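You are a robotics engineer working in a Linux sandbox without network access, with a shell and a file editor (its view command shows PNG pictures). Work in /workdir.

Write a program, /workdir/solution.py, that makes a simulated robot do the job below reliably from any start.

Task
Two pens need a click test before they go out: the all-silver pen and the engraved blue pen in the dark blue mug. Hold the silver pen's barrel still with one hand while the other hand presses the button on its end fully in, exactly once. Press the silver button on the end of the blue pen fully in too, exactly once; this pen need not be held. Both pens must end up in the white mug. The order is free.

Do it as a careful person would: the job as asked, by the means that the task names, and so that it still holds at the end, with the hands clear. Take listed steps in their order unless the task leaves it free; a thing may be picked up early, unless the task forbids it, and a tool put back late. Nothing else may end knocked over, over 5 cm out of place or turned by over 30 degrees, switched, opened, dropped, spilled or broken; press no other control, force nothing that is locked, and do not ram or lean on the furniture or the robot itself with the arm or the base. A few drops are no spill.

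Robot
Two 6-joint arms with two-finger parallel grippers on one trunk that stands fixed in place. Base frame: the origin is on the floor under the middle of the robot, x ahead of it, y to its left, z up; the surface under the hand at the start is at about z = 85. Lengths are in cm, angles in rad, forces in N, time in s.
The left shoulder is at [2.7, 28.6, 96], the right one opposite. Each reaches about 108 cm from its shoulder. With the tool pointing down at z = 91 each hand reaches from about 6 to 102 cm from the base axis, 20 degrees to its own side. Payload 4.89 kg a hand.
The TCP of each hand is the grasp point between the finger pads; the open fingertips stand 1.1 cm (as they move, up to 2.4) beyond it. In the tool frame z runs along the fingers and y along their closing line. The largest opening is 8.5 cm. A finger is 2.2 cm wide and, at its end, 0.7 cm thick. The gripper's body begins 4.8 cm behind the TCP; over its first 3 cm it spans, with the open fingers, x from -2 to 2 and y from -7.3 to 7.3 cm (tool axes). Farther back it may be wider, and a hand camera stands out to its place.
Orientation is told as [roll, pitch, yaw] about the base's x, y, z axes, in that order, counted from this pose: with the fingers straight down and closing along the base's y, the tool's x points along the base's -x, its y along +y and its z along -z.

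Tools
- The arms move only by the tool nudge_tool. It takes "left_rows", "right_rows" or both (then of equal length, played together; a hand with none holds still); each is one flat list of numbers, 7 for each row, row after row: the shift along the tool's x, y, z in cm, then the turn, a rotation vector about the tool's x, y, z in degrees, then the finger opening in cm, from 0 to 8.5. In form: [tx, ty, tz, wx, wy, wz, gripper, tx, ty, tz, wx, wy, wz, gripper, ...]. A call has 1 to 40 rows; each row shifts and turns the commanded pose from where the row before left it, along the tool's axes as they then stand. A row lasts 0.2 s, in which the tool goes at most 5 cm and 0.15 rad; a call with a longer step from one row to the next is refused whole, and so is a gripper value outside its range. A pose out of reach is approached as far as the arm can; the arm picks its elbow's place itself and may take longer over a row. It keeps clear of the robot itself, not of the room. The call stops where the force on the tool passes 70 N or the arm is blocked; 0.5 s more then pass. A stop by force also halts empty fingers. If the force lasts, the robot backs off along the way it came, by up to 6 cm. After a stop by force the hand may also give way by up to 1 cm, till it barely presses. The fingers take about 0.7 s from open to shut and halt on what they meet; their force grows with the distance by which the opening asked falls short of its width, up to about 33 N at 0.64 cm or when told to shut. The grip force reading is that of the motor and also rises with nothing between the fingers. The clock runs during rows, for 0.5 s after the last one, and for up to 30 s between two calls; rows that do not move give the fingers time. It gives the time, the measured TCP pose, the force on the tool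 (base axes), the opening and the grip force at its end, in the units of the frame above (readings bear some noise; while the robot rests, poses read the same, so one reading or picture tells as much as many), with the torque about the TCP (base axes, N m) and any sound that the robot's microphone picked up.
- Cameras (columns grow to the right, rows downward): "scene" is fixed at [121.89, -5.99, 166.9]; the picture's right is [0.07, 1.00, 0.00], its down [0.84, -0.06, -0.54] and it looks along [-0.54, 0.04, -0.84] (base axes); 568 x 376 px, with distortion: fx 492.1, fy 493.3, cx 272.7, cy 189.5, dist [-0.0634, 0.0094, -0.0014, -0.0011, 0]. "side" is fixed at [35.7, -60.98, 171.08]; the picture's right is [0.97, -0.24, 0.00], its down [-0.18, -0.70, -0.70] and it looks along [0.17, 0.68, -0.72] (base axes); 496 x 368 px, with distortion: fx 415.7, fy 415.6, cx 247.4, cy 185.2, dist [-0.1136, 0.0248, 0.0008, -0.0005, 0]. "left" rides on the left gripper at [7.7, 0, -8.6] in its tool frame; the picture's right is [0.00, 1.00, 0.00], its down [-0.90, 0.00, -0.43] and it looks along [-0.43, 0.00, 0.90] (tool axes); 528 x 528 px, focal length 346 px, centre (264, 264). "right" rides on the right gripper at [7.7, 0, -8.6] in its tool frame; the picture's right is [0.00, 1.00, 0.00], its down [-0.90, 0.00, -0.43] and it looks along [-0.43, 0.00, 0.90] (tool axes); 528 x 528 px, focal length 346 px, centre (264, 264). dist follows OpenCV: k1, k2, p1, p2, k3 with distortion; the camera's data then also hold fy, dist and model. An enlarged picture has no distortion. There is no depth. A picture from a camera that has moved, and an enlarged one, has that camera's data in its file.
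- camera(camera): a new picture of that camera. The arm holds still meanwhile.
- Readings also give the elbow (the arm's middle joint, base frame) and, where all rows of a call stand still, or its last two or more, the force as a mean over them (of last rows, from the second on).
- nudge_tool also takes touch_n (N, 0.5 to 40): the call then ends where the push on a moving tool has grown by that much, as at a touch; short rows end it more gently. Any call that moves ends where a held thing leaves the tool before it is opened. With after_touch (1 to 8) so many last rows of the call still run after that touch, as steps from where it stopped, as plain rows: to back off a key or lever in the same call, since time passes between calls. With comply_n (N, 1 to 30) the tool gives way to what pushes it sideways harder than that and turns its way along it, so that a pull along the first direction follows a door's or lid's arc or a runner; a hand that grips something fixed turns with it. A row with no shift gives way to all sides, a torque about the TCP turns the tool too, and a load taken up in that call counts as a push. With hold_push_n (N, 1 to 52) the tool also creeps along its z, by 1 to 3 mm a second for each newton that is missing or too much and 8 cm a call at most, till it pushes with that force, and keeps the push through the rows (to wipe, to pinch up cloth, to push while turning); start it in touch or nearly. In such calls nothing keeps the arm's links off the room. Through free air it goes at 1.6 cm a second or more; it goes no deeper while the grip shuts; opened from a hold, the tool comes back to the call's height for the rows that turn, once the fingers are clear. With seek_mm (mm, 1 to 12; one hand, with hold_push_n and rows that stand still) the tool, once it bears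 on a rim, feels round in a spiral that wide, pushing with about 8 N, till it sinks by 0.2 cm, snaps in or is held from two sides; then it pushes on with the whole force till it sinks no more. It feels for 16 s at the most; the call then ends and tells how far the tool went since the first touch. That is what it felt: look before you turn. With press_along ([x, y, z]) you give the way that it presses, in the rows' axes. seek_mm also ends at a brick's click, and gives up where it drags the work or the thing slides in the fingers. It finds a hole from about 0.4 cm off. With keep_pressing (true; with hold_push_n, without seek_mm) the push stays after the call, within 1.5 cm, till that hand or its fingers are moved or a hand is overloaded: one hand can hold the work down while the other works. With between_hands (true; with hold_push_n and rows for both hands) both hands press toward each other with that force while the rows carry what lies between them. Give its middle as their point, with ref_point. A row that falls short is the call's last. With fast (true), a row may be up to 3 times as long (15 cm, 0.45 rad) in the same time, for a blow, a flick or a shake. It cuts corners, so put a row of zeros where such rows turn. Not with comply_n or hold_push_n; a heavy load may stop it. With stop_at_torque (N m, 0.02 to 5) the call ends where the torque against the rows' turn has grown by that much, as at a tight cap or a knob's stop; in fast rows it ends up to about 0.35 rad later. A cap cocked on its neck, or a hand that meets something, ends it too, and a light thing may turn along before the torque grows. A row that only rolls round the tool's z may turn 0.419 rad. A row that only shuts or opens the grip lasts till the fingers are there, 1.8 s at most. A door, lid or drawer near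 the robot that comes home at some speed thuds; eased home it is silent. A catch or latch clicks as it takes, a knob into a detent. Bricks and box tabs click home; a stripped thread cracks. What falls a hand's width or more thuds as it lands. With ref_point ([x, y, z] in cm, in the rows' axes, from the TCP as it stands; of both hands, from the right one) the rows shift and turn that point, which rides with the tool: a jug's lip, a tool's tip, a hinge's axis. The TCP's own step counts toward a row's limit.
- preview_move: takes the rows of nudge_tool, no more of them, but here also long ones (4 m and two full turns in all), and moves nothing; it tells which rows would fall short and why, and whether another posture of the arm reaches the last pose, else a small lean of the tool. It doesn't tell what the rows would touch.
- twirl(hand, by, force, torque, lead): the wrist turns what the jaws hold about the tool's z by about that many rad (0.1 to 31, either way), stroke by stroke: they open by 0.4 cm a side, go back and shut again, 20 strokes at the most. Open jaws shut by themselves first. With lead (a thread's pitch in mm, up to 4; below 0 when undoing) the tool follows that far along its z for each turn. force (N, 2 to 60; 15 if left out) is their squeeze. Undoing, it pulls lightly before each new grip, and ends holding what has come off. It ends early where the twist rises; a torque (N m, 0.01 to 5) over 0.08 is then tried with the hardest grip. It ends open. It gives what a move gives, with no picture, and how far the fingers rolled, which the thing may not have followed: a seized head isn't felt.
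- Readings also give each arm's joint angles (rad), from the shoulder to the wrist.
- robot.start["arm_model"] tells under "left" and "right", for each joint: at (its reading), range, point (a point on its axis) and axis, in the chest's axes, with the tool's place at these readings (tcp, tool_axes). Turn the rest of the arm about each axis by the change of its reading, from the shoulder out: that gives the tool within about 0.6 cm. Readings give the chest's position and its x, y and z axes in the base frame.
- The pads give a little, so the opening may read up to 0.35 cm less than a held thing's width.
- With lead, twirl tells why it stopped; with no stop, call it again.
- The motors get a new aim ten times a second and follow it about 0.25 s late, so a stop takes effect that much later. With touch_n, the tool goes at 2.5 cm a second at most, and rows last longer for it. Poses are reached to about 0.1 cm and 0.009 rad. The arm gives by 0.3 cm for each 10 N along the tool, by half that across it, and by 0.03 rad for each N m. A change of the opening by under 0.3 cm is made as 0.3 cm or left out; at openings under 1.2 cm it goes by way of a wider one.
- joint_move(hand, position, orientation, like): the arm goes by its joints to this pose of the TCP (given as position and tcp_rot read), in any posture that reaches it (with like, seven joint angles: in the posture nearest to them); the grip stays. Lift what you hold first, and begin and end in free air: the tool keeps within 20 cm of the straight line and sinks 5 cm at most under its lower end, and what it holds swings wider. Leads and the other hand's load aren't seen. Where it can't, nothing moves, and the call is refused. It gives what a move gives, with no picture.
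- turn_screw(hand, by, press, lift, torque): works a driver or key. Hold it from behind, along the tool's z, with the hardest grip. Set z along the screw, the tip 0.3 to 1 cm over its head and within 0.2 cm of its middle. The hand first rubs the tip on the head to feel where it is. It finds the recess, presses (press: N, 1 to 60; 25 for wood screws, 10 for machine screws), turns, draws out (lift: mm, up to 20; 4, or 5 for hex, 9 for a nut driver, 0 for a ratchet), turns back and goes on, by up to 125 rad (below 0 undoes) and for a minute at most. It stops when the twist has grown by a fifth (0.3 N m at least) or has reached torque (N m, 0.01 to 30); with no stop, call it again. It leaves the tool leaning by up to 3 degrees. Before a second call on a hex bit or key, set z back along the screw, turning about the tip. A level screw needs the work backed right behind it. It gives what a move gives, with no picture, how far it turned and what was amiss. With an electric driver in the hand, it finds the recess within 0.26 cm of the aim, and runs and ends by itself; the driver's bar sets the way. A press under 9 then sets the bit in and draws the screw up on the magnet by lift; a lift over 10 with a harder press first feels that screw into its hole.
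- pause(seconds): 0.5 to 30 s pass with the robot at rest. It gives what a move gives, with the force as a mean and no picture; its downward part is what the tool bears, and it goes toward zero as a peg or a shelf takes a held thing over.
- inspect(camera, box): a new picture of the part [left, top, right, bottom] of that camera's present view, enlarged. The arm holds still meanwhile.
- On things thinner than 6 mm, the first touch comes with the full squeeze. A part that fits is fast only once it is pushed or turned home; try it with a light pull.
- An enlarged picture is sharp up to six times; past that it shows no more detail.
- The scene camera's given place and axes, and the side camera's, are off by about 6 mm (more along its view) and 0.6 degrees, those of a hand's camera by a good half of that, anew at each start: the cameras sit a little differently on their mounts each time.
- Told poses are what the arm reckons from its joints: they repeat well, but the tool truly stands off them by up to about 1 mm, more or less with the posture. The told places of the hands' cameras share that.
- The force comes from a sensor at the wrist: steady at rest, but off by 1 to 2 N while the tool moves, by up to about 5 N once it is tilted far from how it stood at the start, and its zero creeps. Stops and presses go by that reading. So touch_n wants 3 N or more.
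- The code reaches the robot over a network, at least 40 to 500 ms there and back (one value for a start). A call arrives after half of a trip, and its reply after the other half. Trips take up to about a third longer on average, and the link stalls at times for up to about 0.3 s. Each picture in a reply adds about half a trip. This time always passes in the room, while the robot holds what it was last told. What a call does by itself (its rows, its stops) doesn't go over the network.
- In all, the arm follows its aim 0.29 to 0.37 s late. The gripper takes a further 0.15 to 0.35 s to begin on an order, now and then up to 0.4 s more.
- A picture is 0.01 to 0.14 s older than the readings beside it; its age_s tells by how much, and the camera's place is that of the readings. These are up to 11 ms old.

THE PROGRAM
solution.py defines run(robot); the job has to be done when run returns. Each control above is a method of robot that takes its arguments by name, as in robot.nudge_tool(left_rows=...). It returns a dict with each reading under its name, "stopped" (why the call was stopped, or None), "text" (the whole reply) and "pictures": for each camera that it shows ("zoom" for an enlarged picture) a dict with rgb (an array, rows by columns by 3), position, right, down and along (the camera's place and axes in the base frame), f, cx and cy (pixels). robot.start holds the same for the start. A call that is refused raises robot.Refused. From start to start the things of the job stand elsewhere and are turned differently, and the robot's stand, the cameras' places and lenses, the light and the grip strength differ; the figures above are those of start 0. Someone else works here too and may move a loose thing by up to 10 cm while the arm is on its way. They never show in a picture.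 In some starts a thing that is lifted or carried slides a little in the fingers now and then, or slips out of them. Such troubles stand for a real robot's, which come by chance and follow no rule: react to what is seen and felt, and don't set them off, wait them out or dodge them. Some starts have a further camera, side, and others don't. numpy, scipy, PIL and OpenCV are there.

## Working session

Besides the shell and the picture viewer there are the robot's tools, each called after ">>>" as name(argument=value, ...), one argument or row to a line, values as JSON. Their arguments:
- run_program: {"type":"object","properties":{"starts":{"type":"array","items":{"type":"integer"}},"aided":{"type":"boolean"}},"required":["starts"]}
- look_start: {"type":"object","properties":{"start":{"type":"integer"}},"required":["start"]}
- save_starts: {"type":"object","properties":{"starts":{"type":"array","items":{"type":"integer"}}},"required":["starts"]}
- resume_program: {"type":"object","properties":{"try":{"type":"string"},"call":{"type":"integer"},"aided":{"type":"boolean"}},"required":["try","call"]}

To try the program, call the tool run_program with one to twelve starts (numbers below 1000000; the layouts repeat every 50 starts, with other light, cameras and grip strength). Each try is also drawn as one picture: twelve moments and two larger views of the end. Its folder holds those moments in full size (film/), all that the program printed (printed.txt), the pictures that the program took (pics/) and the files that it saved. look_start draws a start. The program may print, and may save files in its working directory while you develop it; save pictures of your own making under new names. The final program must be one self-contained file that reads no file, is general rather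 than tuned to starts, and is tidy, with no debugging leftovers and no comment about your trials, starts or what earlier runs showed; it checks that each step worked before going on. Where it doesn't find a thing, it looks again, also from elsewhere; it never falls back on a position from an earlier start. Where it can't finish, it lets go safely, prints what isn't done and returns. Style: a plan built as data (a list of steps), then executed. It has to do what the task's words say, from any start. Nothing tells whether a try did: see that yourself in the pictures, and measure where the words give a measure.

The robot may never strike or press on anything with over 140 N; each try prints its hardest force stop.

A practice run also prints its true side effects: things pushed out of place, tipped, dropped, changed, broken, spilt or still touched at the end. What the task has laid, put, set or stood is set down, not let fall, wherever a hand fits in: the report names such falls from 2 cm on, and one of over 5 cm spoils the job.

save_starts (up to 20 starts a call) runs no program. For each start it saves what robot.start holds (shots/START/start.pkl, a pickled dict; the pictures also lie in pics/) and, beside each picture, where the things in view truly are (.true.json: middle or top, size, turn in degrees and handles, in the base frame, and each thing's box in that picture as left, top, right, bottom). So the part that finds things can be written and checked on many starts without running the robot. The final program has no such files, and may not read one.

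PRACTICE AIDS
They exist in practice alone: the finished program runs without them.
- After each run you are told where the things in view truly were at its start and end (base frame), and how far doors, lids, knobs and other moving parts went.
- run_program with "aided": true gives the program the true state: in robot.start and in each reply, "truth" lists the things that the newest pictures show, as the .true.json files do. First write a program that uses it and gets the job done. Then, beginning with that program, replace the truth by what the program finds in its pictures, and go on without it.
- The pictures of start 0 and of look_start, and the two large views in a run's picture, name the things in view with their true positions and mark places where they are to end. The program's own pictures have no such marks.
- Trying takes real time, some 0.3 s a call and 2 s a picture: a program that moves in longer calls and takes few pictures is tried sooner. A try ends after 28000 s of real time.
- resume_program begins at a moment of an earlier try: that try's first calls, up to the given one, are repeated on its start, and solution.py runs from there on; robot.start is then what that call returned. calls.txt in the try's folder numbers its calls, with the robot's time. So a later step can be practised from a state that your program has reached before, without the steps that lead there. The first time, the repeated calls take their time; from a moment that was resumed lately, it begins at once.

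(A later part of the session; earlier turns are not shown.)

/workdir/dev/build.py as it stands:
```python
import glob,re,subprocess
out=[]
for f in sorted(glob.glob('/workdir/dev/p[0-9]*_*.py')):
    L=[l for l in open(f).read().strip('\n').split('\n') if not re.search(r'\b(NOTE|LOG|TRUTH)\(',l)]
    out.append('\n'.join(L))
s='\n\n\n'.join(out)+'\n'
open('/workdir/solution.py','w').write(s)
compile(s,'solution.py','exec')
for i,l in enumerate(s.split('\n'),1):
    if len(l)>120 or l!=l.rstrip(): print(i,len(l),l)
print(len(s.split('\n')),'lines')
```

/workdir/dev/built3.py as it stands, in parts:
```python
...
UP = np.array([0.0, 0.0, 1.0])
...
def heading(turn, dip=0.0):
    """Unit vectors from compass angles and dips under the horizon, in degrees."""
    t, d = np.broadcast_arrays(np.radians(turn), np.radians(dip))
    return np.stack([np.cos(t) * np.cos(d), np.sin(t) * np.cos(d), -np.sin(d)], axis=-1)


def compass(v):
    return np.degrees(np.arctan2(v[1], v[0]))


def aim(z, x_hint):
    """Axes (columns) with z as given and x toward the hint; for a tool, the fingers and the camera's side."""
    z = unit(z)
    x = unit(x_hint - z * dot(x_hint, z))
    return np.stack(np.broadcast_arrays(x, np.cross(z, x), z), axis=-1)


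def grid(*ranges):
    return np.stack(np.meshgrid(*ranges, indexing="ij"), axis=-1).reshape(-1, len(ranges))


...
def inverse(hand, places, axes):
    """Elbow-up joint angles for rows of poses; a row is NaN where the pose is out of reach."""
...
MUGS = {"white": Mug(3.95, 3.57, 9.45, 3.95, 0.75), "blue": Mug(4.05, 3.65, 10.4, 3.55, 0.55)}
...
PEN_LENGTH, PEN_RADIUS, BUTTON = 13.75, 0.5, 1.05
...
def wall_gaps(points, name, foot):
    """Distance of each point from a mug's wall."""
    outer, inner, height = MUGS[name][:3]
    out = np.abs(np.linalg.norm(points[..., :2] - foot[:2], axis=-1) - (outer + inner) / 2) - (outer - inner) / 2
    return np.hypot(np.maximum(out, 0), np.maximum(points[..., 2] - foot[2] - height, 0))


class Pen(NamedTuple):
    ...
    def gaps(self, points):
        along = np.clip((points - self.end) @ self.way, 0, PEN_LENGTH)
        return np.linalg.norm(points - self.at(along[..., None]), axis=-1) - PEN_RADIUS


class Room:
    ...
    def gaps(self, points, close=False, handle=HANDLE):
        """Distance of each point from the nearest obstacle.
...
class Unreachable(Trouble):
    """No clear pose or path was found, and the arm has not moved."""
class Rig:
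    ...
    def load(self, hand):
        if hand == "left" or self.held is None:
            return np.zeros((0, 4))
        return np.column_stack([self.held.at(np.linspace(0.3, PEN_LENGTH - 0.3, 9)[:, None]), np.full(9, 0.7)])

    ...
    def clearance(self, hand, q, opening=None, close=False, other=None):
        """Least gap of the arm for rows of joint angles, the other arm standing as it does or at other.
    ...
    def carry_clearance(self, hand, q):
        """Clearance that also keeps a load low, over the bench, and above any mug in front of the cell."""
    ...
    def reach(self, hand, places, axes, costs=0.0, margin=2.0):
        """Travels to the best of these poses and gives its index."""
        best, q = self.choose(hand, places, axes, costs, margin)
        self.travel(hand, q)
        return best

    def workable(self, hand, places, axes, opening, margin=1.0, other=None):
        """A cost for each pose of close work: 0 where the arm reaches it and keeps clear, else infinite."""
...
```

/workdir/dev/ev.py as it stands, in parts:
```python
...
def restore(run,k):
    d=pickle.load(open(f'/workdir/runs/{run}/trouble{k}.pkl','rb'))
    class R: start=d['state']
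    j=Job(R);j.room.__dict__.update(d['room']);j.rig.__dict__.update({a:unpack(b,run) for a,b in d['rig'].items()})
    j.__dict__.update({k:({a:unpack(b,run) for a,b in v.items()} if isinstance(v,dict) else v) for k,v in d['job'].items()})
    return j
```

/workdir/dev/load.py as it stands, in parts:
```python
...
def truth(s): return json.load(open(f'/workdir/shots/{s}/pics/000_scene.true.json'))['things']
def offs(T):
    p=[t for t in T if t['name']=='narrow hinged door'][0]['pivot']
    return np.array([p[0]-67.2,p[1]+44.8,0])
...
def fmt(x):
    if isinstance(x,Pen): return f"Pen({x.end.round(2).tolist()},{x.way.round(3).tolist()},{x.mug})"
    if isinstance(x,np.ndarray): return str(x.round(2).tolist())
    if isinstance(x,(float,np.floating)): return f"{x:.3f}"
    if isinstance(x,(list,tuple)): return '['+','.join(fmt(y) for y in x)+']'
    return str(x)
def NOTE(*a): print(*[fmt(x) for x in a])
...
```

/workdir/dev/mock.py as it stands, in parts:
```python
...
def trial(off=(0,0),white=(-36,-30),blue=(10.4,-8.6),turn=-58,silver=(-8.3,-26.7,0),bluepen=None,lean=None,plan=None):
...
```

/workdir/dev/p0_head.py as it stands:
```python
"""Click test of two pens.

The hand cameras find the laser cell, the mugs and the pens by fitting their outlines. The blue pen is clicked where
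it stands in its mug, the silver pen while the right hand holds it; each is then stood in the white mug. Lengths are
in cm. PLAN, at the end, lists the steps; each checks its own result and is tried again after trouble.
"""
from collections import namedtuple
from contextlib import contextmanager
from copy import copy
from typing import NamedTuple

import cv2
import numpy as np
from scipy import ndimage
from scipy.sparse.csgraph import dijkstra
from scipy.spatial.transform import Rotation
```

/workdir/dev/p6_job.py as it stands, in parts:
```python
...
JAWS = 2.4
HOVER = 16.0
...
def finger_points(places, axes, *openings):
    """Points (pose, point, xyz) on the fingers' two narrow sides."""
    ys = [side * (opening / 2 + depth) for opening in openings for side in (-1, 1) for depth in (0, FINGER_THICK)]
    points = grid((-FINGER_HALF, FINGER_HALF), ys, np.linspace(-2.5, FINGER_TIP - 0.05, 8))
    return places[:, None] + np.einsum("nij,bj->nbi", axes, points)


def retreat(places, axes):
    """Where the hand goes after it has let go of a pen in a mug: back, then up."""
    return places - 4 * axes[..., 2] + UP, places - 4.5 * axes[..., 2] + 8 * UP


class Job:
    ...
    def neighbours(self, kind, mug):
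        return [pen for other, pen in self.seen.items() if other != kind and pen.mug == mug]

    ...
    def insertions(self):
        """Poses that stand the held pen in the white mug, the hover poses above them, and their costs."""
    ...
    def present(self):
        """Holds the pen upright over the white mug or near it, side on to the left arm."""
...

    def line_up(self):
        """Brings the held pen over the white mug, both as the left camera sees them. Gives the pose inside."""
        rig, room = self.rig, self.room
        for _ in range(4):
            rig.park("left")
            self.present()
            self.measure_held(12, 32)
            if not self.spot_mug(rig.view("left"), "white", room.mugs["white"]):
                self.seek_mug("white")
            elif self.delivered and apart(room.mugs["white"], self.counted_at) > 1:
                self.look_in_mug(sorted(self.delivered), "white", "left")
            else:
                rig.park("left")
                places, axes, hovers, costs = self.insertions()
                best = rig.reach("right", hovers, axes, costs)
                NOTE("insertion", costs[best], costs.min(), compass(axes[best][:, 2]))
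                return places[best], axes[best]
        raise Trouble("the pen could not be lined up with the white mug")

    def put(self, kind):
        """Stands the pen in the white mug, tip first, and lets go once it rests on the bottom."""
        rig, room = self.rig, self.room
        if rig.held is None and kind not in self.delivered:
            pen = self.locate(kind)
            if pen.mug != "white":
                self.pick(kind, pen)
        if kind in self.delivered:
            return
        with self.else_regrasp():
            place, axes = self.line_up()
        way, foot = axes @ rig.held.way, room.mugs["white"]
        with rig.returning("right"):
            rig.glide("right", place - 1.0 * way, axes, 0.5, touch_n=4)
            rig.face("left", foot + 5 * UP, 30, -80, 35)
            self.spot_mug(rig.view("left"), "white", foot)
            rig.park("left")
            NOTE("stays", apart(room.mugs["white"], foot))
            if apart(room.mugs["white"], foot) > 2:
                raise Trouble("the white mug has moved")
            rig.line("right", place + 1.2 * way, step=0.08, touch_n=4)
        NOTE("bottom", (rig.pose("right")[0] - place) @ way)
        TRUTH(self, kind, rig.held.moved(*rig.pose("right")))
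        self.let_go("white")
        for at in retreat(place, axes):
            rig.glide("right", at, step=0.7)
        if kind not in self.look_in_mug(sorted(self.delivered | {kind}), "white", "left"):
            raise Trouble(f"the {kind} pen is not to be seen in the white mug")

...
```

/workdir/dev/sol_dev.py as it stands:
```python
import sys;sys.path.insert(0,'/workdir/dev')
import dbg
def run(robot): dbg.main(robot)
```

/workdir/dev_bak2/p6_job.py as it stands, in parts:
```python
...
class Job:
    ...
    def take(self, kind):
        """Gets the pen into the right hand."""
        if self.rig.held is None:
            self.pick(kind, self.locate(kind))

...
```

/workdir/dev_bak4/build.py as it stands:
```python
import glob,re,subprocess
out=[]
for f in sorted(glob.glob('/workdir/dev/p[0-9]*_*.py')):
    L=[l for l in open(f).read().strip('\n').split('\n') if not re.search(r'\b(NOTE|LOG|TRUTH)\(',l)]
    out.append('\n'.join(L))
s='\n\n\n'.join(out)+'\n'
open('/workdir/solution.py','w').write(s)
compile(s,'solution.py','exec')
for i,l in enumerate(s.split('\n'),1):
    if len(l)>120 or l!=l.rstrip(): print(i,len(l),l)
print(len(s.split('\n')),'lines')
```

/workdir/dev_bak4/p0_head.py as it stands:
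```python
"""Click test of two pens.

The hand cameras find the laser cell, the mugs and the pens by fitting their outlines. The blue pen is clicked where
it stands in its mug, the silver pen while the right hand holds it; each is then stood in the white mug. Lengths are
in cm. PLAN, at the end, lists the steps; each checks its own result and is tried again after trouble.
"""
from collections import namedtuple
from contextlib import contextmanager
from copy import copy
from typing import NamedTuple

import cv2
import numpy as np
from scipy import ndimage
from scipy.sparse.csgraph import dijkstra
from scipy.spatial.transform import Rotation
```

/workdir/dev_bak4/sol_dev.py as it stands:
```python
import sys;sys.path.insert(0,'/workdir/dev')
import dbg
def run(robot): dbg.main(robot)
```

```bash
cd /workdir/dev; cp sol_dev.py ../solution.py; cat mock.py | head -80; cat m7.py
```

```text
# planning-only mock: no pictures, the truth is handed to the program
exec(open('/workdir/dev/load.py').read())
import io,contextlib
def NOTE(*a): pass
def LOG(*a): pass
def TRUTH(*a): pass
S0=start(0)
class Fake:
    class Refused(Exception): pass
    def __init__(s,world):
        s.start=dict(S0);s.state={k:v for k,v in S0.items() if k!='pictures'};s.state.update(text='',stopped=None);s.w=world;s.bad=[];s.rows=0;s.job=None
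    def nudge_tool(s,touch_n=None,**k):
        (key,flat),=k.items();h=key.split('_')[0];st=dict(s.state);p,A=posef(st,h);st['text']='';st['stopped']=None
        for r in np.reshape(flat,(-1,7)):
            if np.linalg.norm(r[:3])>5 or np.linalg.norm(r[3:6])>8.59: raise s.Refused('long row')
            p=p+A@r[:3];A=A@Rotation.from_rotvec(np.radians(r[3:6])).as_matrix();s.rows+=1
            q=inverse(h,p,A)[0]
            if np.isnan(q[0]): s.bad.append((h,p.round(1)))
            else: st[h+'_joint angles']=list(np.insert(q,2,0))
            if touch_n and p[2]+A[2,2]*FINGER_TIP-FINGER_HALF*abs(A[2,0])<s.job.room.ground(p[None,:2])[0]: st['stopped']='touch';break
        st[h+'_position']=list(p);st[h+'_tcp_rot']=list(Rotation.from_matrix(A@DOWNWARD.T).as_euler('xyz'));st[h+'_opening']=max(r[6],.95)
        s.state=st;return st
Rig.view=lambda *a,**k:None
W={}
def spot(self,view,name,near=None): self.room.mugs[name]=W['mugs'][name];return True
Job.spot_mug=spot
def refine_mug(v,n,f): return f

def find_standing(views,kinds,name,mugs): return {k:W['pens'][k] for k in kinds if W['pens'][k].mug==name}
def find_lying(view,kind,room,mid,rad):
    p=W['pens'][kind];return p if p.mug is None and apart(p.at(7),mid)<rad else None
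def find_held(views,pen,*a): return pen
Job.confirm=lambda s,k,p:p
_press=Job.press
def press(s,kind,hand,place,way):
    s.rig.line(hand,place+1.0*way);s.rig.line(hand,place-4*way);s.clicked.add(kind)
Job.press=press
def standing(name,foot,turn,chord=0):
    m=MUGS[name];tip=foot+m.bottom*UP-(m.inner-(W.get('slack',1.1) if name=='blue' else .2))*heading(turn+chord);rim=foot+m.height*UP+(m.inner-.56)*heading(turn)
    w=unit(tip-rim);return Pen(tip-PEN_LENGTH*w,w,name)
_lg=Job.let_go
def let_go(s,mug=None):
    _lg(s,mug);p=s.seen[s.in_hand]
    W['pens'][s.in_hand]=standing('white',W['mugs']['white'],W.get('lean',compass(-p.way))) if mug else p
Job.let_go=let_go
def trial(off=(0,0),white=(-36,-30),blue=(10.4,-8.6),turn=-58,silver=(-8.3,-26.7,0),bluepen=None,lean=None,plan=None):
    o=np.array([84.6+off[0],13.6+off[1],BENCH]);W.clear()
    if lean is not None: W['lean']=lean
    W['mugs']=dict(white=o+[*white,0],blue=o+[*blue,0])
    f=Fake(W);j=f.job=Job(f);j.room.origin=o;j.room.mugs['white']=W['mugs']['white']
    def lying(x,y,t):
        w=heading(t);e=o+[x,y,0];e[2]=j.room.ground((e+7*w)[None,:2])[0]+.5;return Pen(e,w)
    W['pens']=dict(blue=standing('blue',W['mugs']['blue'],turn) if bluepen is None else lying(*bluepen),silver=lying(*silver))
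    b=io.StringIO();t=time.process_time();ok=True
    global TRIES;TRIES=3
    with contextlib.redirect_stdout(b):
        for st in (plan or PLAN[1:]):
            if not j.attempt(*st): ok=False;break
    msg=b.getvalue().replace('Could not ','').replace(' this time','').split('\n')
    return ok,' | '.join(m[-45:] for m in dict.fromkeys(msg) if m),len(f.bad),f.bad[:1],f.rows,round(time.process_time()-t),j
if __name__=='__main__':
    print(trial()[:-1])
# whole plan, nominal pens, white mug anywhere (wide=1: up to 10 cm beyond the usual range)
exec(open('mock.py').read().split("if __name__")[0])
from multiprocessing import Pool
OFFS=[(0,-5)]*3+[(0,0),(0,0),(5,-5),(5,-5),(5,-10),(0,-10),(5,0),(-10,5),(-5,-5)]
REC=[]
_hv=Job.held_views
def hv(s,pen):
    p,A=s.rig.pose('left');g=A@GAZE;REC.append((float(round(abs(g@s.rig.pose('right')[1][:,1]),2)),float(round(abs(g@pen.way),2))));return _hv(s,pen)
Job.held_views=hv
def one(i):
    g=np.random.default_rng(i);wide=float(sys.argv[2]);REC.clear()
    while True:
        w=np.array([g.uniform(-45,-25),g.uniform(-45,-13)])+wide*g.uniform(5,10)*heading(g.uniform(0,360))[:2]
        if box_gaps(np.array([*w,.5]),FURNITURE[1:])>4.5 and w[0]>-45: break
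    k=dict(off=OFFS[g.integers(len(OFFS))],white=w,lean=g.uniform(-180,180) if i%2 else None)
    r=trial(**k)
    return i,k['off'],np.round(w).tolist(),r[:3],r[4],list(REC)
with Pool(2) as p: R=p.map(one,range(int(sys.argv[1])),1)
for r in R:
    if not r[3][0] or r[3][1] or r[3][2]>25 or min(a for a,b in r[-1])<.6 or max(b for a,b in r[-1])>.72: print(*r)
print(sum(r[3][0] for r in R),len(R),np.mean([r[4] for r in R]))
```

>>> run_program(
  starts=[4251],
  aided=true,
)

```text
start 4251: the program ran to its end; ended at 826 s after 345 calls; force stops 0; side effects: none; picture: runs/026_start4251/film.png
truly, at the start (base frame, cm): blank ballpoint pen middle [73.7, -8.2, 85.7], turned 90.0 degrees; pen button middle [66.8, -8.1, 85.5], slid to -0.0 (shut 0.0, open 0.5); mug middle [31.5, 4.7, 89.7], turned 124.0 degrees; pen button middle [87.1, 6.5, 97.0], slid to -0.0 (shut 0.0, open 0.5); engraved ballpoint pen middle [85.1, 9.3, 91.1], turned 31.0 degrees; narrow hinged door middle [52.9, -44.9, 132.1], turned to 125.0 degrees (shut 0.0, open 127.0); side hatch middle [84.9, 24.3, 133.6], slid to 28.9 (shut 0.0, open 28.9)
truly, at the end (base frame, cm): blank ballpoint pen middle [38.3, -21.4, 85.7], turned -30.0 degrees; pen button middle [41.7, -15.5, 85.5], slid to -0.0 (shut 0.0, open 0.5); mug middle [31.5, 4.7, 89.7], turned 124.0 degrees; pen button middle [33.9, 7.4, 96.5], slid to -0.0 (shut 0.0, open 0.5); engraved ballpoint pen middle [32.9, 3.5, 90.9], turned 172.0 degrees; narrow hinged door middle [52.9, -44.9, 132.1], turned to 125.0 degrees (shut 0.0, open 127.0)
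truly, parts that move: pen button slides from 0 (shut) to 5 (open) mm: -0 at the start, -0 to 5 on the way, -0 at the end; narrow hinged door turns from 0 (shut) to 127 (open) degrees: 125 at the start, 125 to 125 on the way, 125 at the end; side hatch slides from 0 (shut) to 289 (open) mm: 289 at the start, 289 to 289 on the way, 289 at the end; start button slides from 0 (shut) to 5 (open) mm: -0 at the start, -0 to -0 on the way, -0 at the end; emergency stop slides from 0 (shut) to 8 (open) mm: 0 at the start, 0 to 0 on the way, 0 at the end
clicks 2 cpu 102 ['put the silver pen in the white mug: no clear pose for the right arm', 'put the silver pen in the white mug: no clear pose for the right arm', 'put the silver pen in the white mug: no clear pose for the right arm', 'put the silver pen in the white mug: no clear pose for the right arm', 'put the silver pen in the white mug: no clear pose for the right arm', 'put the silver pen in the white mug: no clear pose for the right arm', 'Not done: put the silver pen in the white mug; see that both pens stand in the white mug']
```

```bash
cd /workdir/dev; cp built3.py ../solution.py; grep -n "TROUBLE\|^held\|^standing\|TRUTH" ../runs/026_start4251/log.txt | cut -c1-170 | head -50; grep -n "TROUBLE 1 " -B14 ../runs/026_start4251/log.txt | cut -c1-150
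```

```text
24:standing blue Pen([87.34, 6.28, 97.44],[-0.253, 0.432, -0.866],blue) 0.498
26:   TRUTH blue centre err [0.37, 0.18, -0.06] button err [0.1, 0.02, -0.03] along 0.012 tilt err 0.850
60:   TRUTH buttons [([86.9, 6.9, 96.4], 0.5), ([86.9, 6.9, 96.4], 0.5)]
74:standing blue Pen([87.23, 6.33, 97.35],[-0.252, 0.453, -0.855],blue) 0.460
76:   TRUTH blue centre err [0.36, 0.08, 0.02] button err [0.09, -0.02, -0.02] along -0.017 tilt err 0.891
98:held Pen([33.71, 6.73, 114.2],[-0.109, -0.255, -0.961],None) [0.741,0.741,0.741,0.741,0.741,0.741]
100:   TRUTH blue centre err [-0.1, 0.24, -0.11] button err [0.05, -0.01, -0.03] along 0.025 tilt err 0.599
114:   TRUTH blue centre err [-0.04, 0.18, -0.09] button err [0.03, -0.09, -0.08] along 0.097 tilt err 0.717
127:standing white Pen([34.03, 7.7, 96.92],[-0.182, -0.551, -0.814],white) 0.470
129:   TRUTH blue centre err [-0.22, 0.12, -0.01] button err [0.03, -0.0, -0.03] along 0.020 tilt err 0.124
153:   TRUTH silver centre err [-0.05, -0.05, -0.2] button err [-0.0, -0.13, 0.0] along -0.004 tilt err 0.111
177:   TRUTH silver centre err [-0.03, 0.09, -0.2] button err [0.02, 0.02, 0.0] along 0.022 tilt err 0.258
196:held Pen([44.89, 4.0, 105.97],[0.439, -0.835, -0.333],None) [0.659,0.649,0.647,0.649,0.647,0.462]
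198:   TRUTH silver centre err [-0.16, -0.07, -0.09] button err [0.03, -0.06, -0.01] along 0.067 tilt err 2.136
228:   TRUTH buttons [([45.5, 3.0, 105.5], 0.5), ([33.9, 7.4, 96.5], -0.0), ([45.5, 3.0, 105.5], 0.5), ([33.9, 7.4, 96.5], -0.0)]
241:held Pen([33.88, 7.14, 114.14],[-0.09, -0.273, -0.958],None) [0.697,0.696,0.697,0.696,0.697,0.438]
243:   TRUTH silver centre err [0.12, 0.22, -0.14] button err [0.13, -0.01, -0.08] along 0.074 tilt err 1.230
247:   TROUBLE 1 ('no clear pose for the right arm',)
283:   TRUTH silver centre err [0.15, -0.08, -0.2] button err [0.1, -0.05, 0.0] along -0.005 tilt err 0.221
315:   TRUTH silver centre err [0.07, -0.05, -0.2] button err [0.08, -0.05, 0.0] along 0.003 tilt err 0.321
332:held Pen([33.69, 6.98, 114.2],[-0.121, -0.271, -0.955],None) [0.621,0.622,0.622,0.622,0.622,0.467]
334:   TRUTH silver centre err [-0.01, 0.18, -0.07] button err [0.03, 0.03, -0.03] along 0.014 tilt err 0.807
338:   TROUBLE 2 ('no clear pose for the right arm',)
376:   TRUTH silver centre err [0.09, -0.09, -0.2] button err [-0.01, 0.01, 0.0] along -0.004 tilt err 0.540
408:   TRUTH silver centre err [0.08, -0.1, -0.2] button err [0.06, -0.05, 0.0] along 0.012 tilt err 0.202
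425:held Pen([33.81, 6.9, 114.08],[-0.118, -0.265, -0.957],None) [0.637,0.636,0.636,0.636,0.636,0.428]
427:   TRUTH silver centre err [-0.06, 0.24, -0.01] button err [-0.05, 0.05, 0.05] along -0.057 tilt err 1.060
431:   TROUBLE 3 ('no clear pose for the right arm',)
469:   TRUTH silver centre err [0.16, -0.08, -0.2] button err [0.05, -0.07, 0.0] along 0.033 tilt err 0.732
501:   TRUTH silver centre err [0.06, -0.17, -0.2] button err [0.02, -0.2, 0.0] along 0.168 tilt err 0.006
518:held Pen([33.9, 6.96, 114.17],[-0.119, -0.266, -0.957],None) [0.641,0.631,0.631,0.631,0.631,0.419]
520:   TRUTH silver centre err [0.12, 0.29, -0.1] button err [0.13, 0.01, -0.05] along 0.033 tilt err 1.322
524:   TROUBLE 4 ('no clear pose for the right arm',)
560:   TRUTH silver centre err [0.13, 0.01, -0.2] button err [0.07, 0.04, 0.0] along -0.071 tilt err 0.373
592:   TRUTH silver centre err [0.02, -0.17, -0.2] button err [0.04, -0.18, 0.0] along 0.140 tilt err 0.320
609:held Pen([33.83, 7.04, 114.21],[-0.104, -0.279, -0.955],None) [0.620,0.622,0.622,0.622,0.622,0.425]
611:   TRUTH silver centre err [0.16, 0.17, -0.15] button err [0.07, -0.01, -0.11] along 0.103 tilt err 0.656
615:   TROUBLE 5 ('no clear pose for the right arm',)
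653:   TRUTH silver centre err [0.13, -0.0, -0.2] button err [0.05, -0.01, 0.0] along -0.017 tilt err 0.376
685:   TRUTH silver centre err [0.06, -0.07, -0.2] button err [0.06, -0.12, 0.0] along 0.079 tilt err 0.330
702:held Pen([33.87, 7.04, 114.27],[-0.1, -0.275, -0.956],None) [0.637,0.636,0.628,0.636,0.628,0.437]
704:   TRUTH silver centre err [0.23, 0.21, -0.01] button err [0.11, -0.01, 0.04] along -0.050 tilt err 0.318
708:   TROUBLE 6 ('no clear pose for the right arm',)
233-   r t 344.3 [32.94, 4.48, 111.96] F [-1.3, 2.3, -0.4] op 0.97 20.7  
234-   l t 346.5 [35.97, 24.02, 120.01] F [-0.5, 0.1, 0.2] op 8.53 0.1  
235-   l t 349.4 [18.22, 10.92, 117.36] F [2.2, -1.0, 1.2] op 8.53 0.1  
236-   r t 351.2 [31.61, 0.88, 113.14] F [-1.5, 2.7, -1.1] op 0.97 20.9  
237-   VIEW 28 left [7.9, 12.68, 121.0] [0.77, -0.28, -0.57] f 638
238-   r t 353.4 [32.89, 4.5, 111.99] F [-1.3, 1.7, -0.1] op 0.97 21.4  
239-   VIEW 29 left [7.92, 12.69, 120.99] [0.77, -0.28, -0.57] f 638
240-   VIEW 30 right [30.56, -0.96, 122.14] [0.27, 0.69, -0.67] f 814
241-held Pen([33.88, 7.14, 114.14],[-0.09, -0.273, -0.958],None) [0.697,0.696,0.697,0.696,0.697,0.438]
242-slid [0.02, 0.1, 0.07] [-0.0, 0.01, 0.01]
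243-   TRUTH silver centre err [0.12, 0.22, -0.14] button err [0.13, -0.01, -0.08] along 0.074 tilt err 1.230
244-   VIEW 31 left [7.92, 12.69, 120.99] [0.77, -0.28, -0.57] f 346
245-mug white [32.43, 3.28] 0.464 True
246-   l t 361.6 [36.12, 23.89, 119.95] F [-0.4, -0.1, 0.2] op 8.5 0.1  
247:   TROUBLE 1 ('no clear pose for the right arm',)
```

```bash
cd /workdir/dev; cat > t23.py <<'E'
exec(open('ev.py').read())
j=restore('026_start4251',1);rig=j.rig
print(fmt(rig.held),j.room.mugs)
places,axes,hovers,costs=j.insertions()
print(len(costs),np.isfinite(costs).sum())
ways=axes@rig.held.way
for nm,at in (('in',places),('mid',(places+hovers)/2),('r1',retreat(places,axes)[0]),('r2',retreat(places,axes)[1]),('hover',hovers)):
    q=inverse('right',at,axes);ok=np.isfinite(q[:,0])
    g=rig.clearance('right',q[ok],JAWS,True)
    print(nm,ok.sum(),(g>.7).sum())
q=inverse('right',hovers,axes);ok=np.isfinite(q[:,0])&np.isfinite(costs);print(ok.sum())
if ok.any(): print(np.sort(rig.carry_clearance('right',q[ok]))[::-1][:10])
z=axes[...,2];print(np.histogram(np.degrees(np.arctan2(z[:,1],z[:,0])),np.arange(-180,181,30))[0])
E
python t23.py
```

```text
Pen([2.88, 0.12, 2.07],[-1.0, -0.024, 0.004],None) {'white': array([32.42853872,  3.28229359, 85.        ]), 'blue': array([85.02979571, 10.06214458, 85.        ])}
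1500 1
in 412 47
mid 458 125
r1 359 2
r2 371 15
hover 461 151
0
[  0   0   6 122 206 263 270 251 201 181   0   0]
```

```bash
cd /workdir/dev; sed -n '/def insertions/,/def present/p' p6_job.py; cat > t24.py <<'E'
exec(open('ev.py').read())
j=restore('026_start4251',1);rig=j.rig;held=rig.held;foot=j.room.mugs['white']
turns, leans, bearings = grid(np.arange(-180, 180, 15), (6, 12, 18, 24, 29), np.arange(-90, 91, 30)).T
ways = -heading(turns + bearings, leans - 90)
tips = foot + MUGS["white"].bottom * UP + ways * [1, 1, 0] * MUGS["white"].height / 2
axes = aim(ways, heading(turns)) @ aim(held.way, UP).T
places = tips - axes @ held.at(PEN_LENGTH)
hovers = places + ways * HOVER / ways[:, 2:]
C=[rig.workable('right',at,axes,JAWS,.7) for at in (places,(places+hovers)/2,*retreat(places,axes))]
C.append(np.where(rig.carry_clearance('right',inverse('right',hovers,axes))>2,0,np.inf))
for t in np.unique(turns):
    m=turns==t;print(t,[int(np.isfinite(c[m]).sum()) for c in C],np.isfinite(sum(C)[m]).sum())
E
python t24.py
```

```text
    def insertions(self):
        """Poses that stand the held pen in the white mug, the hover poses above them, and their costs."""
        rig, held, foot = self.rig, self.rig.held, self.room.mugs["white"]
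        turns, leans, bearings, ahead, aside = grid(np.arange(-90, 106, 15), (6, 12, 18, 24, 29),
                                                    np.arange(-90, 91, 30), (-0.8, 0, 0.8),
                                                    (-2, -1.5, -0.8, 0, 0.8, 1.5, 2)).T
        ways = -heading(turns + bearings, leans - 90)
        tips = (foot + MUGS["white"].bottom * UP + ways * [1, 1, 0] * MUGS["white"].height / 2
                + ahead[:, None] * heading(turns + bearings) + aside[:, None] * heading(turns + bearings + 90))
        axes = aim(ways, heading(turns)) @ aim(held.way, UP).T
        places = tips - axes @ held.at(PEN_LENGTH)
        path = tips[:, None] - np.arange(0, 15, 0.75)[:, None] * ways[:, None]
        fingers = finger_points(places, axes, JAWS, 2 * PEN_RADIUS)
        walls = np.minimum(wall_gaps(path, "white", foot).min(1) - PEN_RADIUS, wall_gaps(fingers, "white", foot).min(1))
        costs = 6 * np.maximum(1.3 - walls, 0) ** 2 + abs(leans - 17) / 15 + abs(bearings) / 90 + abs(turns - 40) / 60
        for other in self.neighbours(self.in_hand, "white"):
            costs += 6 * np.maximum(1.3 + PEN_RADIUS - other.gaps(path).min(1), 0) ** 2
            costs += 6 * np.maximum(1.8 - other.gaps(fingers).min(1), 0) ** 2
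        order = np.argsort(np.where(walls > 0.2, costs, np.inf))[:min(1500, (walls > 0.2).sum())]
        places, axes, ways, costs = places[order], axes[order], ways[order], costs[order]
        hovers = places + ways * HOVER / ways[:, 2:]
        for at in (places, (places + hovers) / 2, *retreat(places, axes)):
            costs += rig.workable("right", at, axes, JAWS, 0.7)
        return places, axes, hovers, costs

    def present(self):
-180 [20, 35, 35, 28, 1] 0
-165 [20, 35, 35, 27, 1] 0
-150 [20, 28, 11, 4, 1] 0
-135 [17, 12, 5, 0, 1] 0
-120 [5, 5, 0, 0, 1] 0
-105 [0, 0, 0, 0, 0] 0
-90 [0, 0, 0, 0, 0] 0
-75 [0, 2, 0, 0, 2] 0
-60 [3, 6, 1, 1, 3] 0
-45 [2, 10, 1, 2, 4] 0
-30 [0, 1, 0, 0, 1] 0
-15 [0, 0, 0, 0, 0] 0
0 [0, 0, 0, 0, 1] 0
15 [0, 2, 0, 0, 6] 0
30 [2, 7, 3, 5, 8] 2
45 [0, 4, 0, 1, 5] 0
60 [5, 8, 2, 4, 9] 0
75 [10, 18, 3, 7, 19] 3
90 [7, 14, 5, 7, 13] 5
105 [5, 6, 6, 6, 5] 5
120 [7, 11, 15, 11, 4] 4
135 [20, 31, 13, 10, 17] 5
150 [20, 35, 35, 35, 8] 7
165 [20, 35, 35, 31, 6] 2
```

```bash
cd /workdir/dev; python - <<'E'
p='p6_job.py'; s=open(p).read()
old=s[s.index("    def insertions(self):"):s.index("    def present(self):")]
new='''    def insertions(self):
        """Poses that stand the held pen in the white mug, clear of its wall and of another pen, and their costs."""
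        held, foot = self.rig.held, self.room.mugs["white"]
        turns, leans, bearings, ahead, aside = grid(np.arange(-90, 166, 15), (6, 12, 18, 24, 29),
                                                    np.arange(-90, 91, 30), (-0.8, 0, 0.8),
                                                    (-2, -1.5, -0.8, 0, 0.8, 1.5, 2)).T
        ways = -heading(turns + bearings, leans - 90)
        tips = (foot + MUGS["white"].bottom * UP + ways * [1, 1, 0] * MUGS["white"].height / 2
                + ahead[:, None] * heading(turns + bearings) + aside[:, None] * heading(turns + bearings + 90))
        axes = aim(ways, heading(turns)) @ aim(held.way, UP).T
        places = tips - axes @ held.at(PEN_LENGTH)
        path = tips[:, None] - np.arange(0, 15, 0.75)[:, None] * ways[:, None]
        fingers = finger_points(places, axes, JAWS, 2 * PEN_RADIUS)
        walls = np.minimum(wall_gaps(path, "white", foot).min(1) - PEN_RADIUS, wall_gaps(fingers, "white", foot).min(1))
        costs = 6 * np.maximum(1.3 - walls, 0) ** 2 + abs(leans - 17) / 15 + abs(bearings) / 90 + abs(turns - 40) / 60
        for other in self.neighbours(self.in_hand, "white"):
            costs += 6 * np.maximum(1.3 + PEN_RADIUS - other.gaps(path).min(1), 0) ** 2
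            costs += 6 * np.maximum(1.8 - other.gaps(fingers).min(1), 0) ** 2
        return places[walls > 0.2], axes[walls > 0.2], costs[walls > 0.2]

    def hover(self):
        """Takes the held pen over the white mug, in line with the best pose inside that the arm can take."""
        rig = self.rig
        places, axes, costs = self.insertions()
        ways = axes @ rig.held.way
        hovers = places + ways * HOVER / np.minimum(ways[:, 2:], -0.5)
        stops = (places, (places + hovers) / 2, *retreat(places, axes))
        for some in np.array_split(np.argsort(costs), len(costs) // 1000 + 1):
            blocked = sum(rig.workable("right", at[some], axes[some], JAWS, 0.7) for at in stops)
            with suppress(Unreachable):
                best = some[rig.reach("right", hovers[some], axes[some], costs[some] + blocked)]
                NOTE("insertion", costs[best], compass(axes[best, :, 2]))
                return places[best], axes[best]
        raise Unreachable("no clear way into the white mug")

'''
s=s.replace(old,new.replace("np.minimum(ways[:, 2:], -0.5)","ways[:, 2:]"))
old='''                places, axes, hovers, costs = self.insertions()
                best = rig.reach("right", hovers, axes, costs)
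                return places[best], axes[best]
'''
print(s[s.index("    def line_up"):s.index("    def put(")])
assert old in s
s=s.replace(old,"                return self.hover()\n")
open(p,'w').write(s)
p='p0_head.py'; s=open(p).read()
open(p,'w').write(s.replace("from contextlib import contextmanager","from contextlib import contextmanager, suppress"))
E
python - <<'E'
exec(open('/workdir/dev/load.py').read())
import collections
for s in range(50):
    try: T=truth(s)
    except Exception as e: continue
    m=[t for t in T if t['name']=='mug']
    try: o=offs(T)
    except Exception: o=None
    print(s,o is not None and o[:2].round().tolist(),m and m[0]['centre'][:2],end='; ')
E
```

```text
    def line_up(self):
        """Brings the held pen over the white mug, both as the left camera sees them. Gives the pose inside."""
        rig, room = self.rig, self.room
        for _ in range(4):
            rig.park("left")
            self.present()
            self.measure_held(12, 32)
            if not self.spot_mug(rig.view("left"), "white", room.mugs["white"]):
                self.seek_mug("white")
            elif self.delivered and apart(room.mugs["white"], self.counted_at) > 1:
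                self.look_in_mug(sorted(self.delivered), "white", "left")
            else:
                rig.park("left")
                places, axes, hovers, costs = self.insertions()
                best = rig.reach("right", hovers, axes, costs)
                NOTE("insertion", costs[best], costs.min(), compass(axes[best][:, 2]))
                return places[best], axes[best]
        raise Trouble("the pen could not be lined up with the white mug")


0 [0.0, 0.0] [42.2, 0.7]; 1 [-10.0, 5.0] [31.5, 4.7]; 2 [0.0, 0.0] [42.6, -28.2]; 3 [5.0, -10.0] [63.0, -13.1]; 4 [0.0, -5.0] [55.1, -24.6]; 5 [0.0, -5.0] [55.5, -8.1]; 6 [5.0, -5.0] [47.4, -17.2]; 7 [5.0, -5.0] [51.0, -36.8]; 8 [0.0, 0.0] [52.0, -9.2]; 9 [5.0, -10.0] [50.7, -33.9]; 10 [5.0, -10.0] [63.1, -28.0]; 11 [0.0, -5.0] [41.9, -20.3]; 12 [0.0, -5.0] [40.2, -9.9]; 13 [0.0, 0.0] [44.5, -22.7]; 14 [0.0, 0.0] [58.1, -19.3]; 15 [0.0, -10.0] [40.0, -15.5]; 16 [0.0, -10.0] [55.1, -40.6]; 17 [0.0, 0.0] [46.3, -0.7]; 18 [0.0, -5.0] [53.6, -33.9]; 19 [-10.0, 5.0] [39.2, -19.2]; 20 [0.0, -5.0] [40.3, -35.5]; 21 [0.0, -5.0] [46.4, -24.4]; 22 [5.0, -5.0] [56.0, -8.2]; 23 [5.0, -5.0] [55.4, -25.2]; 24 [-5.0, -10.0] [44.4, -36.8]; 25 [0.0, -10.0] [55.0, -23.9]; 26 [5.0, -10.0] [44.4, -40.5]; 27 [5.0, 0.0] [51.0, -15.7]; 28 [0.0, -5.0] [54.0, -15.5]; 29 [5.0, 0.0] [64.3, -14.8]; 30 [0.0, -5.0] [53.2, -7.7]; 31 [5.0, -5.0] [47.0, -34.6]; 32 [0.0, -5.0] [41.4, -22.3]; 33 [-5.0, 0.0] [45.3, -9.8]; 34 [0.0, 0.0] [51.9, -0.2]; 35 [5.0, -5.0] [51.5, -23.1]; 36 [-5.0, -5.0] [45.2, -9.9]; 37 [5.0, 0.0] [61.4, -23.2]; 38 [-5.0, -5.0] [42.3, -22.1]; 39 [5.0, -5.0] [47.5, -30.5]; Traceback (most recent call last):
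  File "<stdin>", line 45, in <module>
AssertionError
```

```bash
cd /workdir/dev; python - <<'E'
p='p6_job.py'; s=open(p).read()
old=s[s.index("    def insertions(self):"):s.index("    def present(self):")]
new=old[:old.index("        order = np.argsort(")]
new=new.replace('"""Poses that stand the held pen in the white mug, the hover poses above them, and their costs."""','"""Poses that stand the held pen in the white mug, clear of its wall and of another pen, and their costs."""')
new=new.replace('rig, held, foot = self.rig, self.rig.held, self.room.mugs["white"]','held, foot = self.rig.held, self.room.mugs["white"]').replace("np.arange(-90, 106, 15)","np.arange(-90, 166, 15)")
new+='''        return places[walls > 0.2], axes[walls > 0.2], costs[walls > 0.2]

    def hover(self):
        """Takes the held pen over the white mug, in line with the best pose inside that the arm can take."""
        rig = self.rig
        places, axes, costs = self.insertions()
        ways = axes @ rig.held.way
        hovers = places + ways * HOVER / ways[:, 2:]
        stops = (places, (places + hovers) / 2, *retreat(places, axes))
        for some in np.array_split(np.argsort(costs), len(costs) // 1000 + 1):
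            blocked = sum(rig.workable("right", at[some], axes[some], JAWS, 0.7) for at in stops)
            with suppress(Unreachable):
                best = some[rig.reach("right", hovers[some], axes[some], costs[some] + blocked)]
                NOTE("insertion", costs[best], compass(axes[best, :, 2]))
                return places[best], axes[best]
        raise Unreachable("no clear way into the white mug")

'''
s=s.replace(old,new)
old='''                places, axes, hovers, costs = self.insertions()
                best = rig.reach("right", hovers, axes, costs)
                NOTE("insertion", costs[best], costs.min(), compass(axes[best][:, 2]))
                return places[best], axes[best]
'''
assert old in s
s=s.replace(old,"                return self.hover()\n")
open(p,'w').write(s)
p='p0_head.py'; s=open(p).read()
open(p,'w').write(s.replace("from contextlib import contextmanager","from contextlib import contextmanager, suppress"))
E
cat > m8.py <<'E'
# whole plan at the corners and edges of the range of the white mug, for the extreme stands
exec(open('mock.py').read().split("if __name__")[0])
from multiprocessing import Pool
INS=[]
def NOTE(*a):
    if a[0]=='insertion': INS.append((round(float(a[1]),1),round(float(a[2]))))
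def one(a):
    i,off,w=a
    g=np.random.default_rng(i);INS.clear()
    r=trial(off=off,white=w,lean=g.uniform(-180,180) if i%2 else None)
    return off,[round(84.6+off[0]+w[0]),round(13.6+off[1]+w[1])],r[:3],r[4],r[5],list(INS)
OFFS=eval(sys.argv[1]);XS=eval(sys.argv[2]);YS=eval(sys.argv[3])
A=[(o,(x,y)) for o in OFFS for x in XS for y in YS]
with Pool(2) as p:
    for r in p.imap(one,[(i,*a) for i,a in enumerate(A)]): print(*r,flush=True)
E
time python m8.py "[(-10,5)]" "(-46,-42,-38,-31,-24)" "(-46,-35,-25,-19,-15,-11)"
```

```text
(-10, 5) [29, -27] (True, '', 0) 1101 19 [(1.1, 105), (3.1, 105)]
(-10, 5) [29, -16] (True, '', 0) 1068 15 [(0.9, 90), (4.8, 105)]
(-10, 5) [29, -6] (True, '', 0) 1031 14 [(1.1, 105), (3.7, 120)]
(-10, 5) [29, 0] (True, '', 3) 1027 13 [(0.9, 90), (5.2, 165)]
(-10, 5) [29, 4] (True, '', 0) 1031 13 [(0.7, 75), (5.8, 150)]
(-10, 5) [29, 8] (True, '', 0) 1001 13 [(0.7, 75), (5.2, 90)]
(-10, 5) [33, -27] (True, '', 0) 1121 17 [(0.9, 90), (2.8, 90)]
(-10, 5) [33, -16] (True, '', 0) 1067 17 [(0.9, 90), (3.9, 90)]
(-10, 5) [33, -6] (True, '', 0) 1106 13 [(0.9, 90), (5.3, -60)]
(-10, 5) [33, 0] (True, '', 1) 1024 13 [(0.7, 75), (6.4, 150)]
(-10, 5) [33, 4] (True, '', 1) 1024 13 [(0.7, 75), (8.1, 136)]
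(-10, 5) [33, 8] (True, '', 1) 1030 12 [(0.7, 75), (6.2, 75)]
(-10, 5) [37, -27] (True, '', 0) 1109 17 [(0.7, 75), (2.6, 75)]
(-10, 5) [37, -16] (True, '', 0) 1064 14 [(0.9, 90), (3.8, 90)]
(-10, 5) [37, -6] (True, '', 5) 1098 12 [(0.7, 75), (6.0, -59)]
(-10, 5) [37, 0] (True, '', 1) 1076 13 [(0.7, 75), (13.0, -45)]
(-10, 5) [37, 4] (True, '', 1) 1086 13 [(0.7, 75), (9.9, -45)]
(-10, 5) [37, 8] (True, '', 1) 1018 13 [(0.7, 75), (3.8, 135)]
(-10, 5) [44, -27] (True, '', 0) 1129 18 [(0.7, 75), (2.6, 75)]
(-10, 5) [44, -16] (True, '', 1) 1087 15 [(0.7, 75), (4.7, 90)]
(-10, 5) [44, -6] (True, '', 0) 1085 12 [(0.4, 60), (9.5, -57)]
(-10, 5) [44, 0] (True, '', 1) 1036 13 [(0.4, 60), (7.8, 75)]
(-10, 5) [44, 4] (True, '', 1) 1020 12 [(0.7, 0), (13.1, 72)]
(-10, 5) [44, 8] (True, '', 1) 1016 11 [(0.5, 15), (9.7, 57)]
(-10, 5) [51, -27] (True, '', 11) 1187 17 [(0.1, 45), (5.1, -90)]
(-10, 5) [51, -16] (True, '', 0) 1139 13 [(0.1, 45), (6.3, -89)]
(-10, 5) [51, -6] (True, '', 0) 1051 16 [(0.4, 60), (8.4, 42)]
(-10, 5) [51, 0] (True, '', 0) 1055 14 [(0.4, 60), (5.2, 75)]
(-10, 5) [51, 4] (True, '', 0) 1053 12 [(0.7, 75), (8.6, 57)]
(-10, 5) [51, 8] (True, '', 0) 1060 12 [(0.7, 75), (8.8, 75)]
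real	3m33.019s
user	6m44.299s
sys	0m15.534s
```

```bash
cd /workdir/dev; for f in ../runs/02[0-6]*/log.txt; do echo -n "$(echo $f | cut -d/ -f3 | cut -c10-): $(grep '^insertion' $f | awk '{printf "%.1f@%.0f ",$2,$4}') $(grep '^bottom' $f | awk '{printf "%.2f ",$2}'); "; done; echo; time python m8.py "[(5,-10),(-5,-10),(5,0)]" "(-46,-35,-24)" "(-46,-29,-12)"
```

```text
1000: 0.5@4 0.5@0 7.4@4 8.1@0  0.12 0.05 ; 1051: 0.6@4 0.6@0 7.0@4 8.6@0  0.04 0.16 ; 1102: 0.7@7 0.7@0 1.8@5 2.1@5 1.8@0  0.12 0.19 ; 1153: 0.1@6 0.1@0 3.7@3 3.3@0  0.01 0.16 ; 1204: 0.1@6 0.1@0 5.2@3 5.2@0  -0.03 0.00 ; 1255: 0.1@5 0.1@0 5.9@3 6.3@0  0.04 -0.13 ; 1306: 0.4@6 0.4@0 3.4@4 3.2@0  -0.04 0.13 ; 1357: 0.1@7 0.1@0 1.6@5 1.4@0  0.03 0.08 ; 1408: 0.1@6 0.1@0 4.1@3 4.5@1  -0.08 -0.05 ; 1459: 0.1@7 0.1@0 1.9@4 1.9@0  0.21 0.12 ; 1510: 0.1@5 0.1@0 4.6@3 8.2@1  -0.29 0.35 ; 1561: 0.7@4 0.7@0 3.4@3 3.3@0  0.12 0.07 ; 12: 0.1@5 0.1@0 3.6@3  0.03 ; 13: 0.7@7 0.7@0 3.5@4 3.4@0  -0.23 -0.24 ; 14: 0.1@6 0.1@0 7.7@3 9.0@0 9.0@0 8.4@0 8.4@0 8.9@0 8.9@0 9.1@0  0.14 -0.09 ; 15:  ; 16: 0.1@5 0.5@0 9.9@4 9.9@0 9.9@0 9.9@0 9.9@0 9.9@0  0.25 ; 17: 0.7@6 0.7@1 1.8@3 1.6@0  0.53 0.05 ; 18: 0.1@6 0.2@0 4.5@2 5.3@3 4.2@0  -0.72 0.02 ; 35: 0.1@6 0.4@1  0.08 ; 12: 0.4@60 3.6@105  0.06 0.30 ; 13: 0.7@75 3.7@90  -0.74 -0.34 ; 14: 0.1@45 7.2@45  0.13 0.06 ; 15: 1.1@105 2.3@91  -0.01 -0.32 ; 16: 0.1@45 4.6@75  0.32 -0.07 ; 19: 0.7@75 3.0@89  -0.18 -0.07 ; 2: 0.7@75 1.7@75  0.80 0.09 ; 20: 0.7@75 2.2@90  -0.01 0.23 ; 3:  ; 35: 0.1@45 3.5@90  -0.28 0.02 ; 3024: 0.4@60 1.1@75  -0.69 0.16 ; 3075: 0.1@45 5.8@-90  0.18 0.09 ; 3126: 0.4@60 2.3@75  -0.07 0.19 ; 3177: 0.1@45 5.0@104  0.20 0.07 ; 3228: 0.1@45 2.5@45  -0.35 0.06 ; 3279: 0.1@45 5.6@48  0.04 0.11 ; 3330: 0.4@60 2.0@60  0.01 0.25 ; 3381: 0.4@60 1.9@75  -0.02 0.07 ; 3432: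 0.7@75 2.3@75  0.15 0.09 ; 3483: 0.4@60 3.0@105  0.47 0.04 ; 3534: 0.4@60 7.0@60  -0.02 -0.06 ; 3585: 0.1@45 3.6@90  0.19 0.05 ; 4251: 0.7@75  0.08 ; 
(5, -10) [44, -42] (True, '', 0) 1172 18 [(0.4, 60), (3.0, 75)]
(5, -10) [44, -25] (True, '', 1) 1096 14 [(0.7, 75), (4.3, 75)]
(5, -10) [44, -8] (True, '', 0) 1024 12 [(0.4, 60), (4.7, 120)]
(5, -10) [55, -42] (True, '', 0) 1155 14 [(0.1, 45), (3.5, 75)]
(5, -10) [55, -25] (True, '', 0) 1088 12 [(0.1, 45), (4.6, 90)]
(5, -10) [55, -8] (True, '', 0) 1038 11 [(0.4, 60), (4.9, 135)]
(5, -10) [66, -42] (True, '', 0) 1249 14 [(0.1, 45), (6.0, 30)]
(5, -10) [66, -25] (True, '', 0) 1113 11 [(0.1, 45), (5.9, 45)]
(5, -10) [66, -8] (True, '', 0) 1126 12 [(0.1, 45), (6.8, -74)]
(-5, -10) [34, -42] (True, '', 0) 1155 18 [(0.9, 90), (3.9, 105)]
(-5, -10) [34, -25] (True, '', 0) 1056 12 [(0.9, 90), (2.8, 90)]
(-5, -10) [34, -8] (True, '', 0) 1019 13 [(0.9, 90), (4.9, 120)]
(-5, -10) [45, -42] (True, '', 0) 1156 15 [(0.1, 45), (2.7, 60)]
(-5, -10) [45, -25] (True, '', 0) 1084 13 [(0.4, 60), (3.8, 90)]
(-5, -10) [45, -8] (True, '', 0) 1009 12 [(0.4, 60), (5.1, 105)]
(-5, -10) [56, -42] (True, '', 1) 1202 68 [(0.1, 45), (3.9, 60)]
(-5, -10) [56, -25] (True, '', 0) 1204 14 [(0.1, 45), (5.1, -90)]
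(-5, -10) [56, -8] (True, '', 0) 1125 14 [(0.1, 45), (6.9, -30)]
(5, 0) [44, -32] (True, '', 4) 1139 12 [(0.4, 60), (2.3, 60)]
(5, 0) [44, -15] (True, '', 3) 1070 10 [(0.7, 75), (4.0, 105)]
(5, 0) [44, 2] (True, '', 3) 1023 9 [(0.7, 0), (4.5, 135)]
(5, 0) [55, -32] (True, '', 3) 1141 12 [(0.1, 45), (3.0, 90)]
(5, 0) [55, -15] (True, '', 3) 1088 9 [(0.1, 45), (4.7, 45)]
(5, 0) [55, 2] (True, '', 3) 1046 9 [(0.4, 60), (5.3, 75)]
(5, 0) [66, -32] (True, '', 3) 1175 9 [(0.1, 45), (8.5, 27)]
(5, 0) [66, -15] (True, '', 3) 1146 11 [(0.1, 45), (6.3, -89)]
(5, 0) [66, 2] (True, '', 7) 1095 9 [(0.4, 60), (5.1, 75)]
real	3m16.126s
user	6m12.446s
sys	0m13.999s
```

```bash
cd /workdir/dev; python build.py; cp ../solution.py built4.py
```

```text
1572 lines
```

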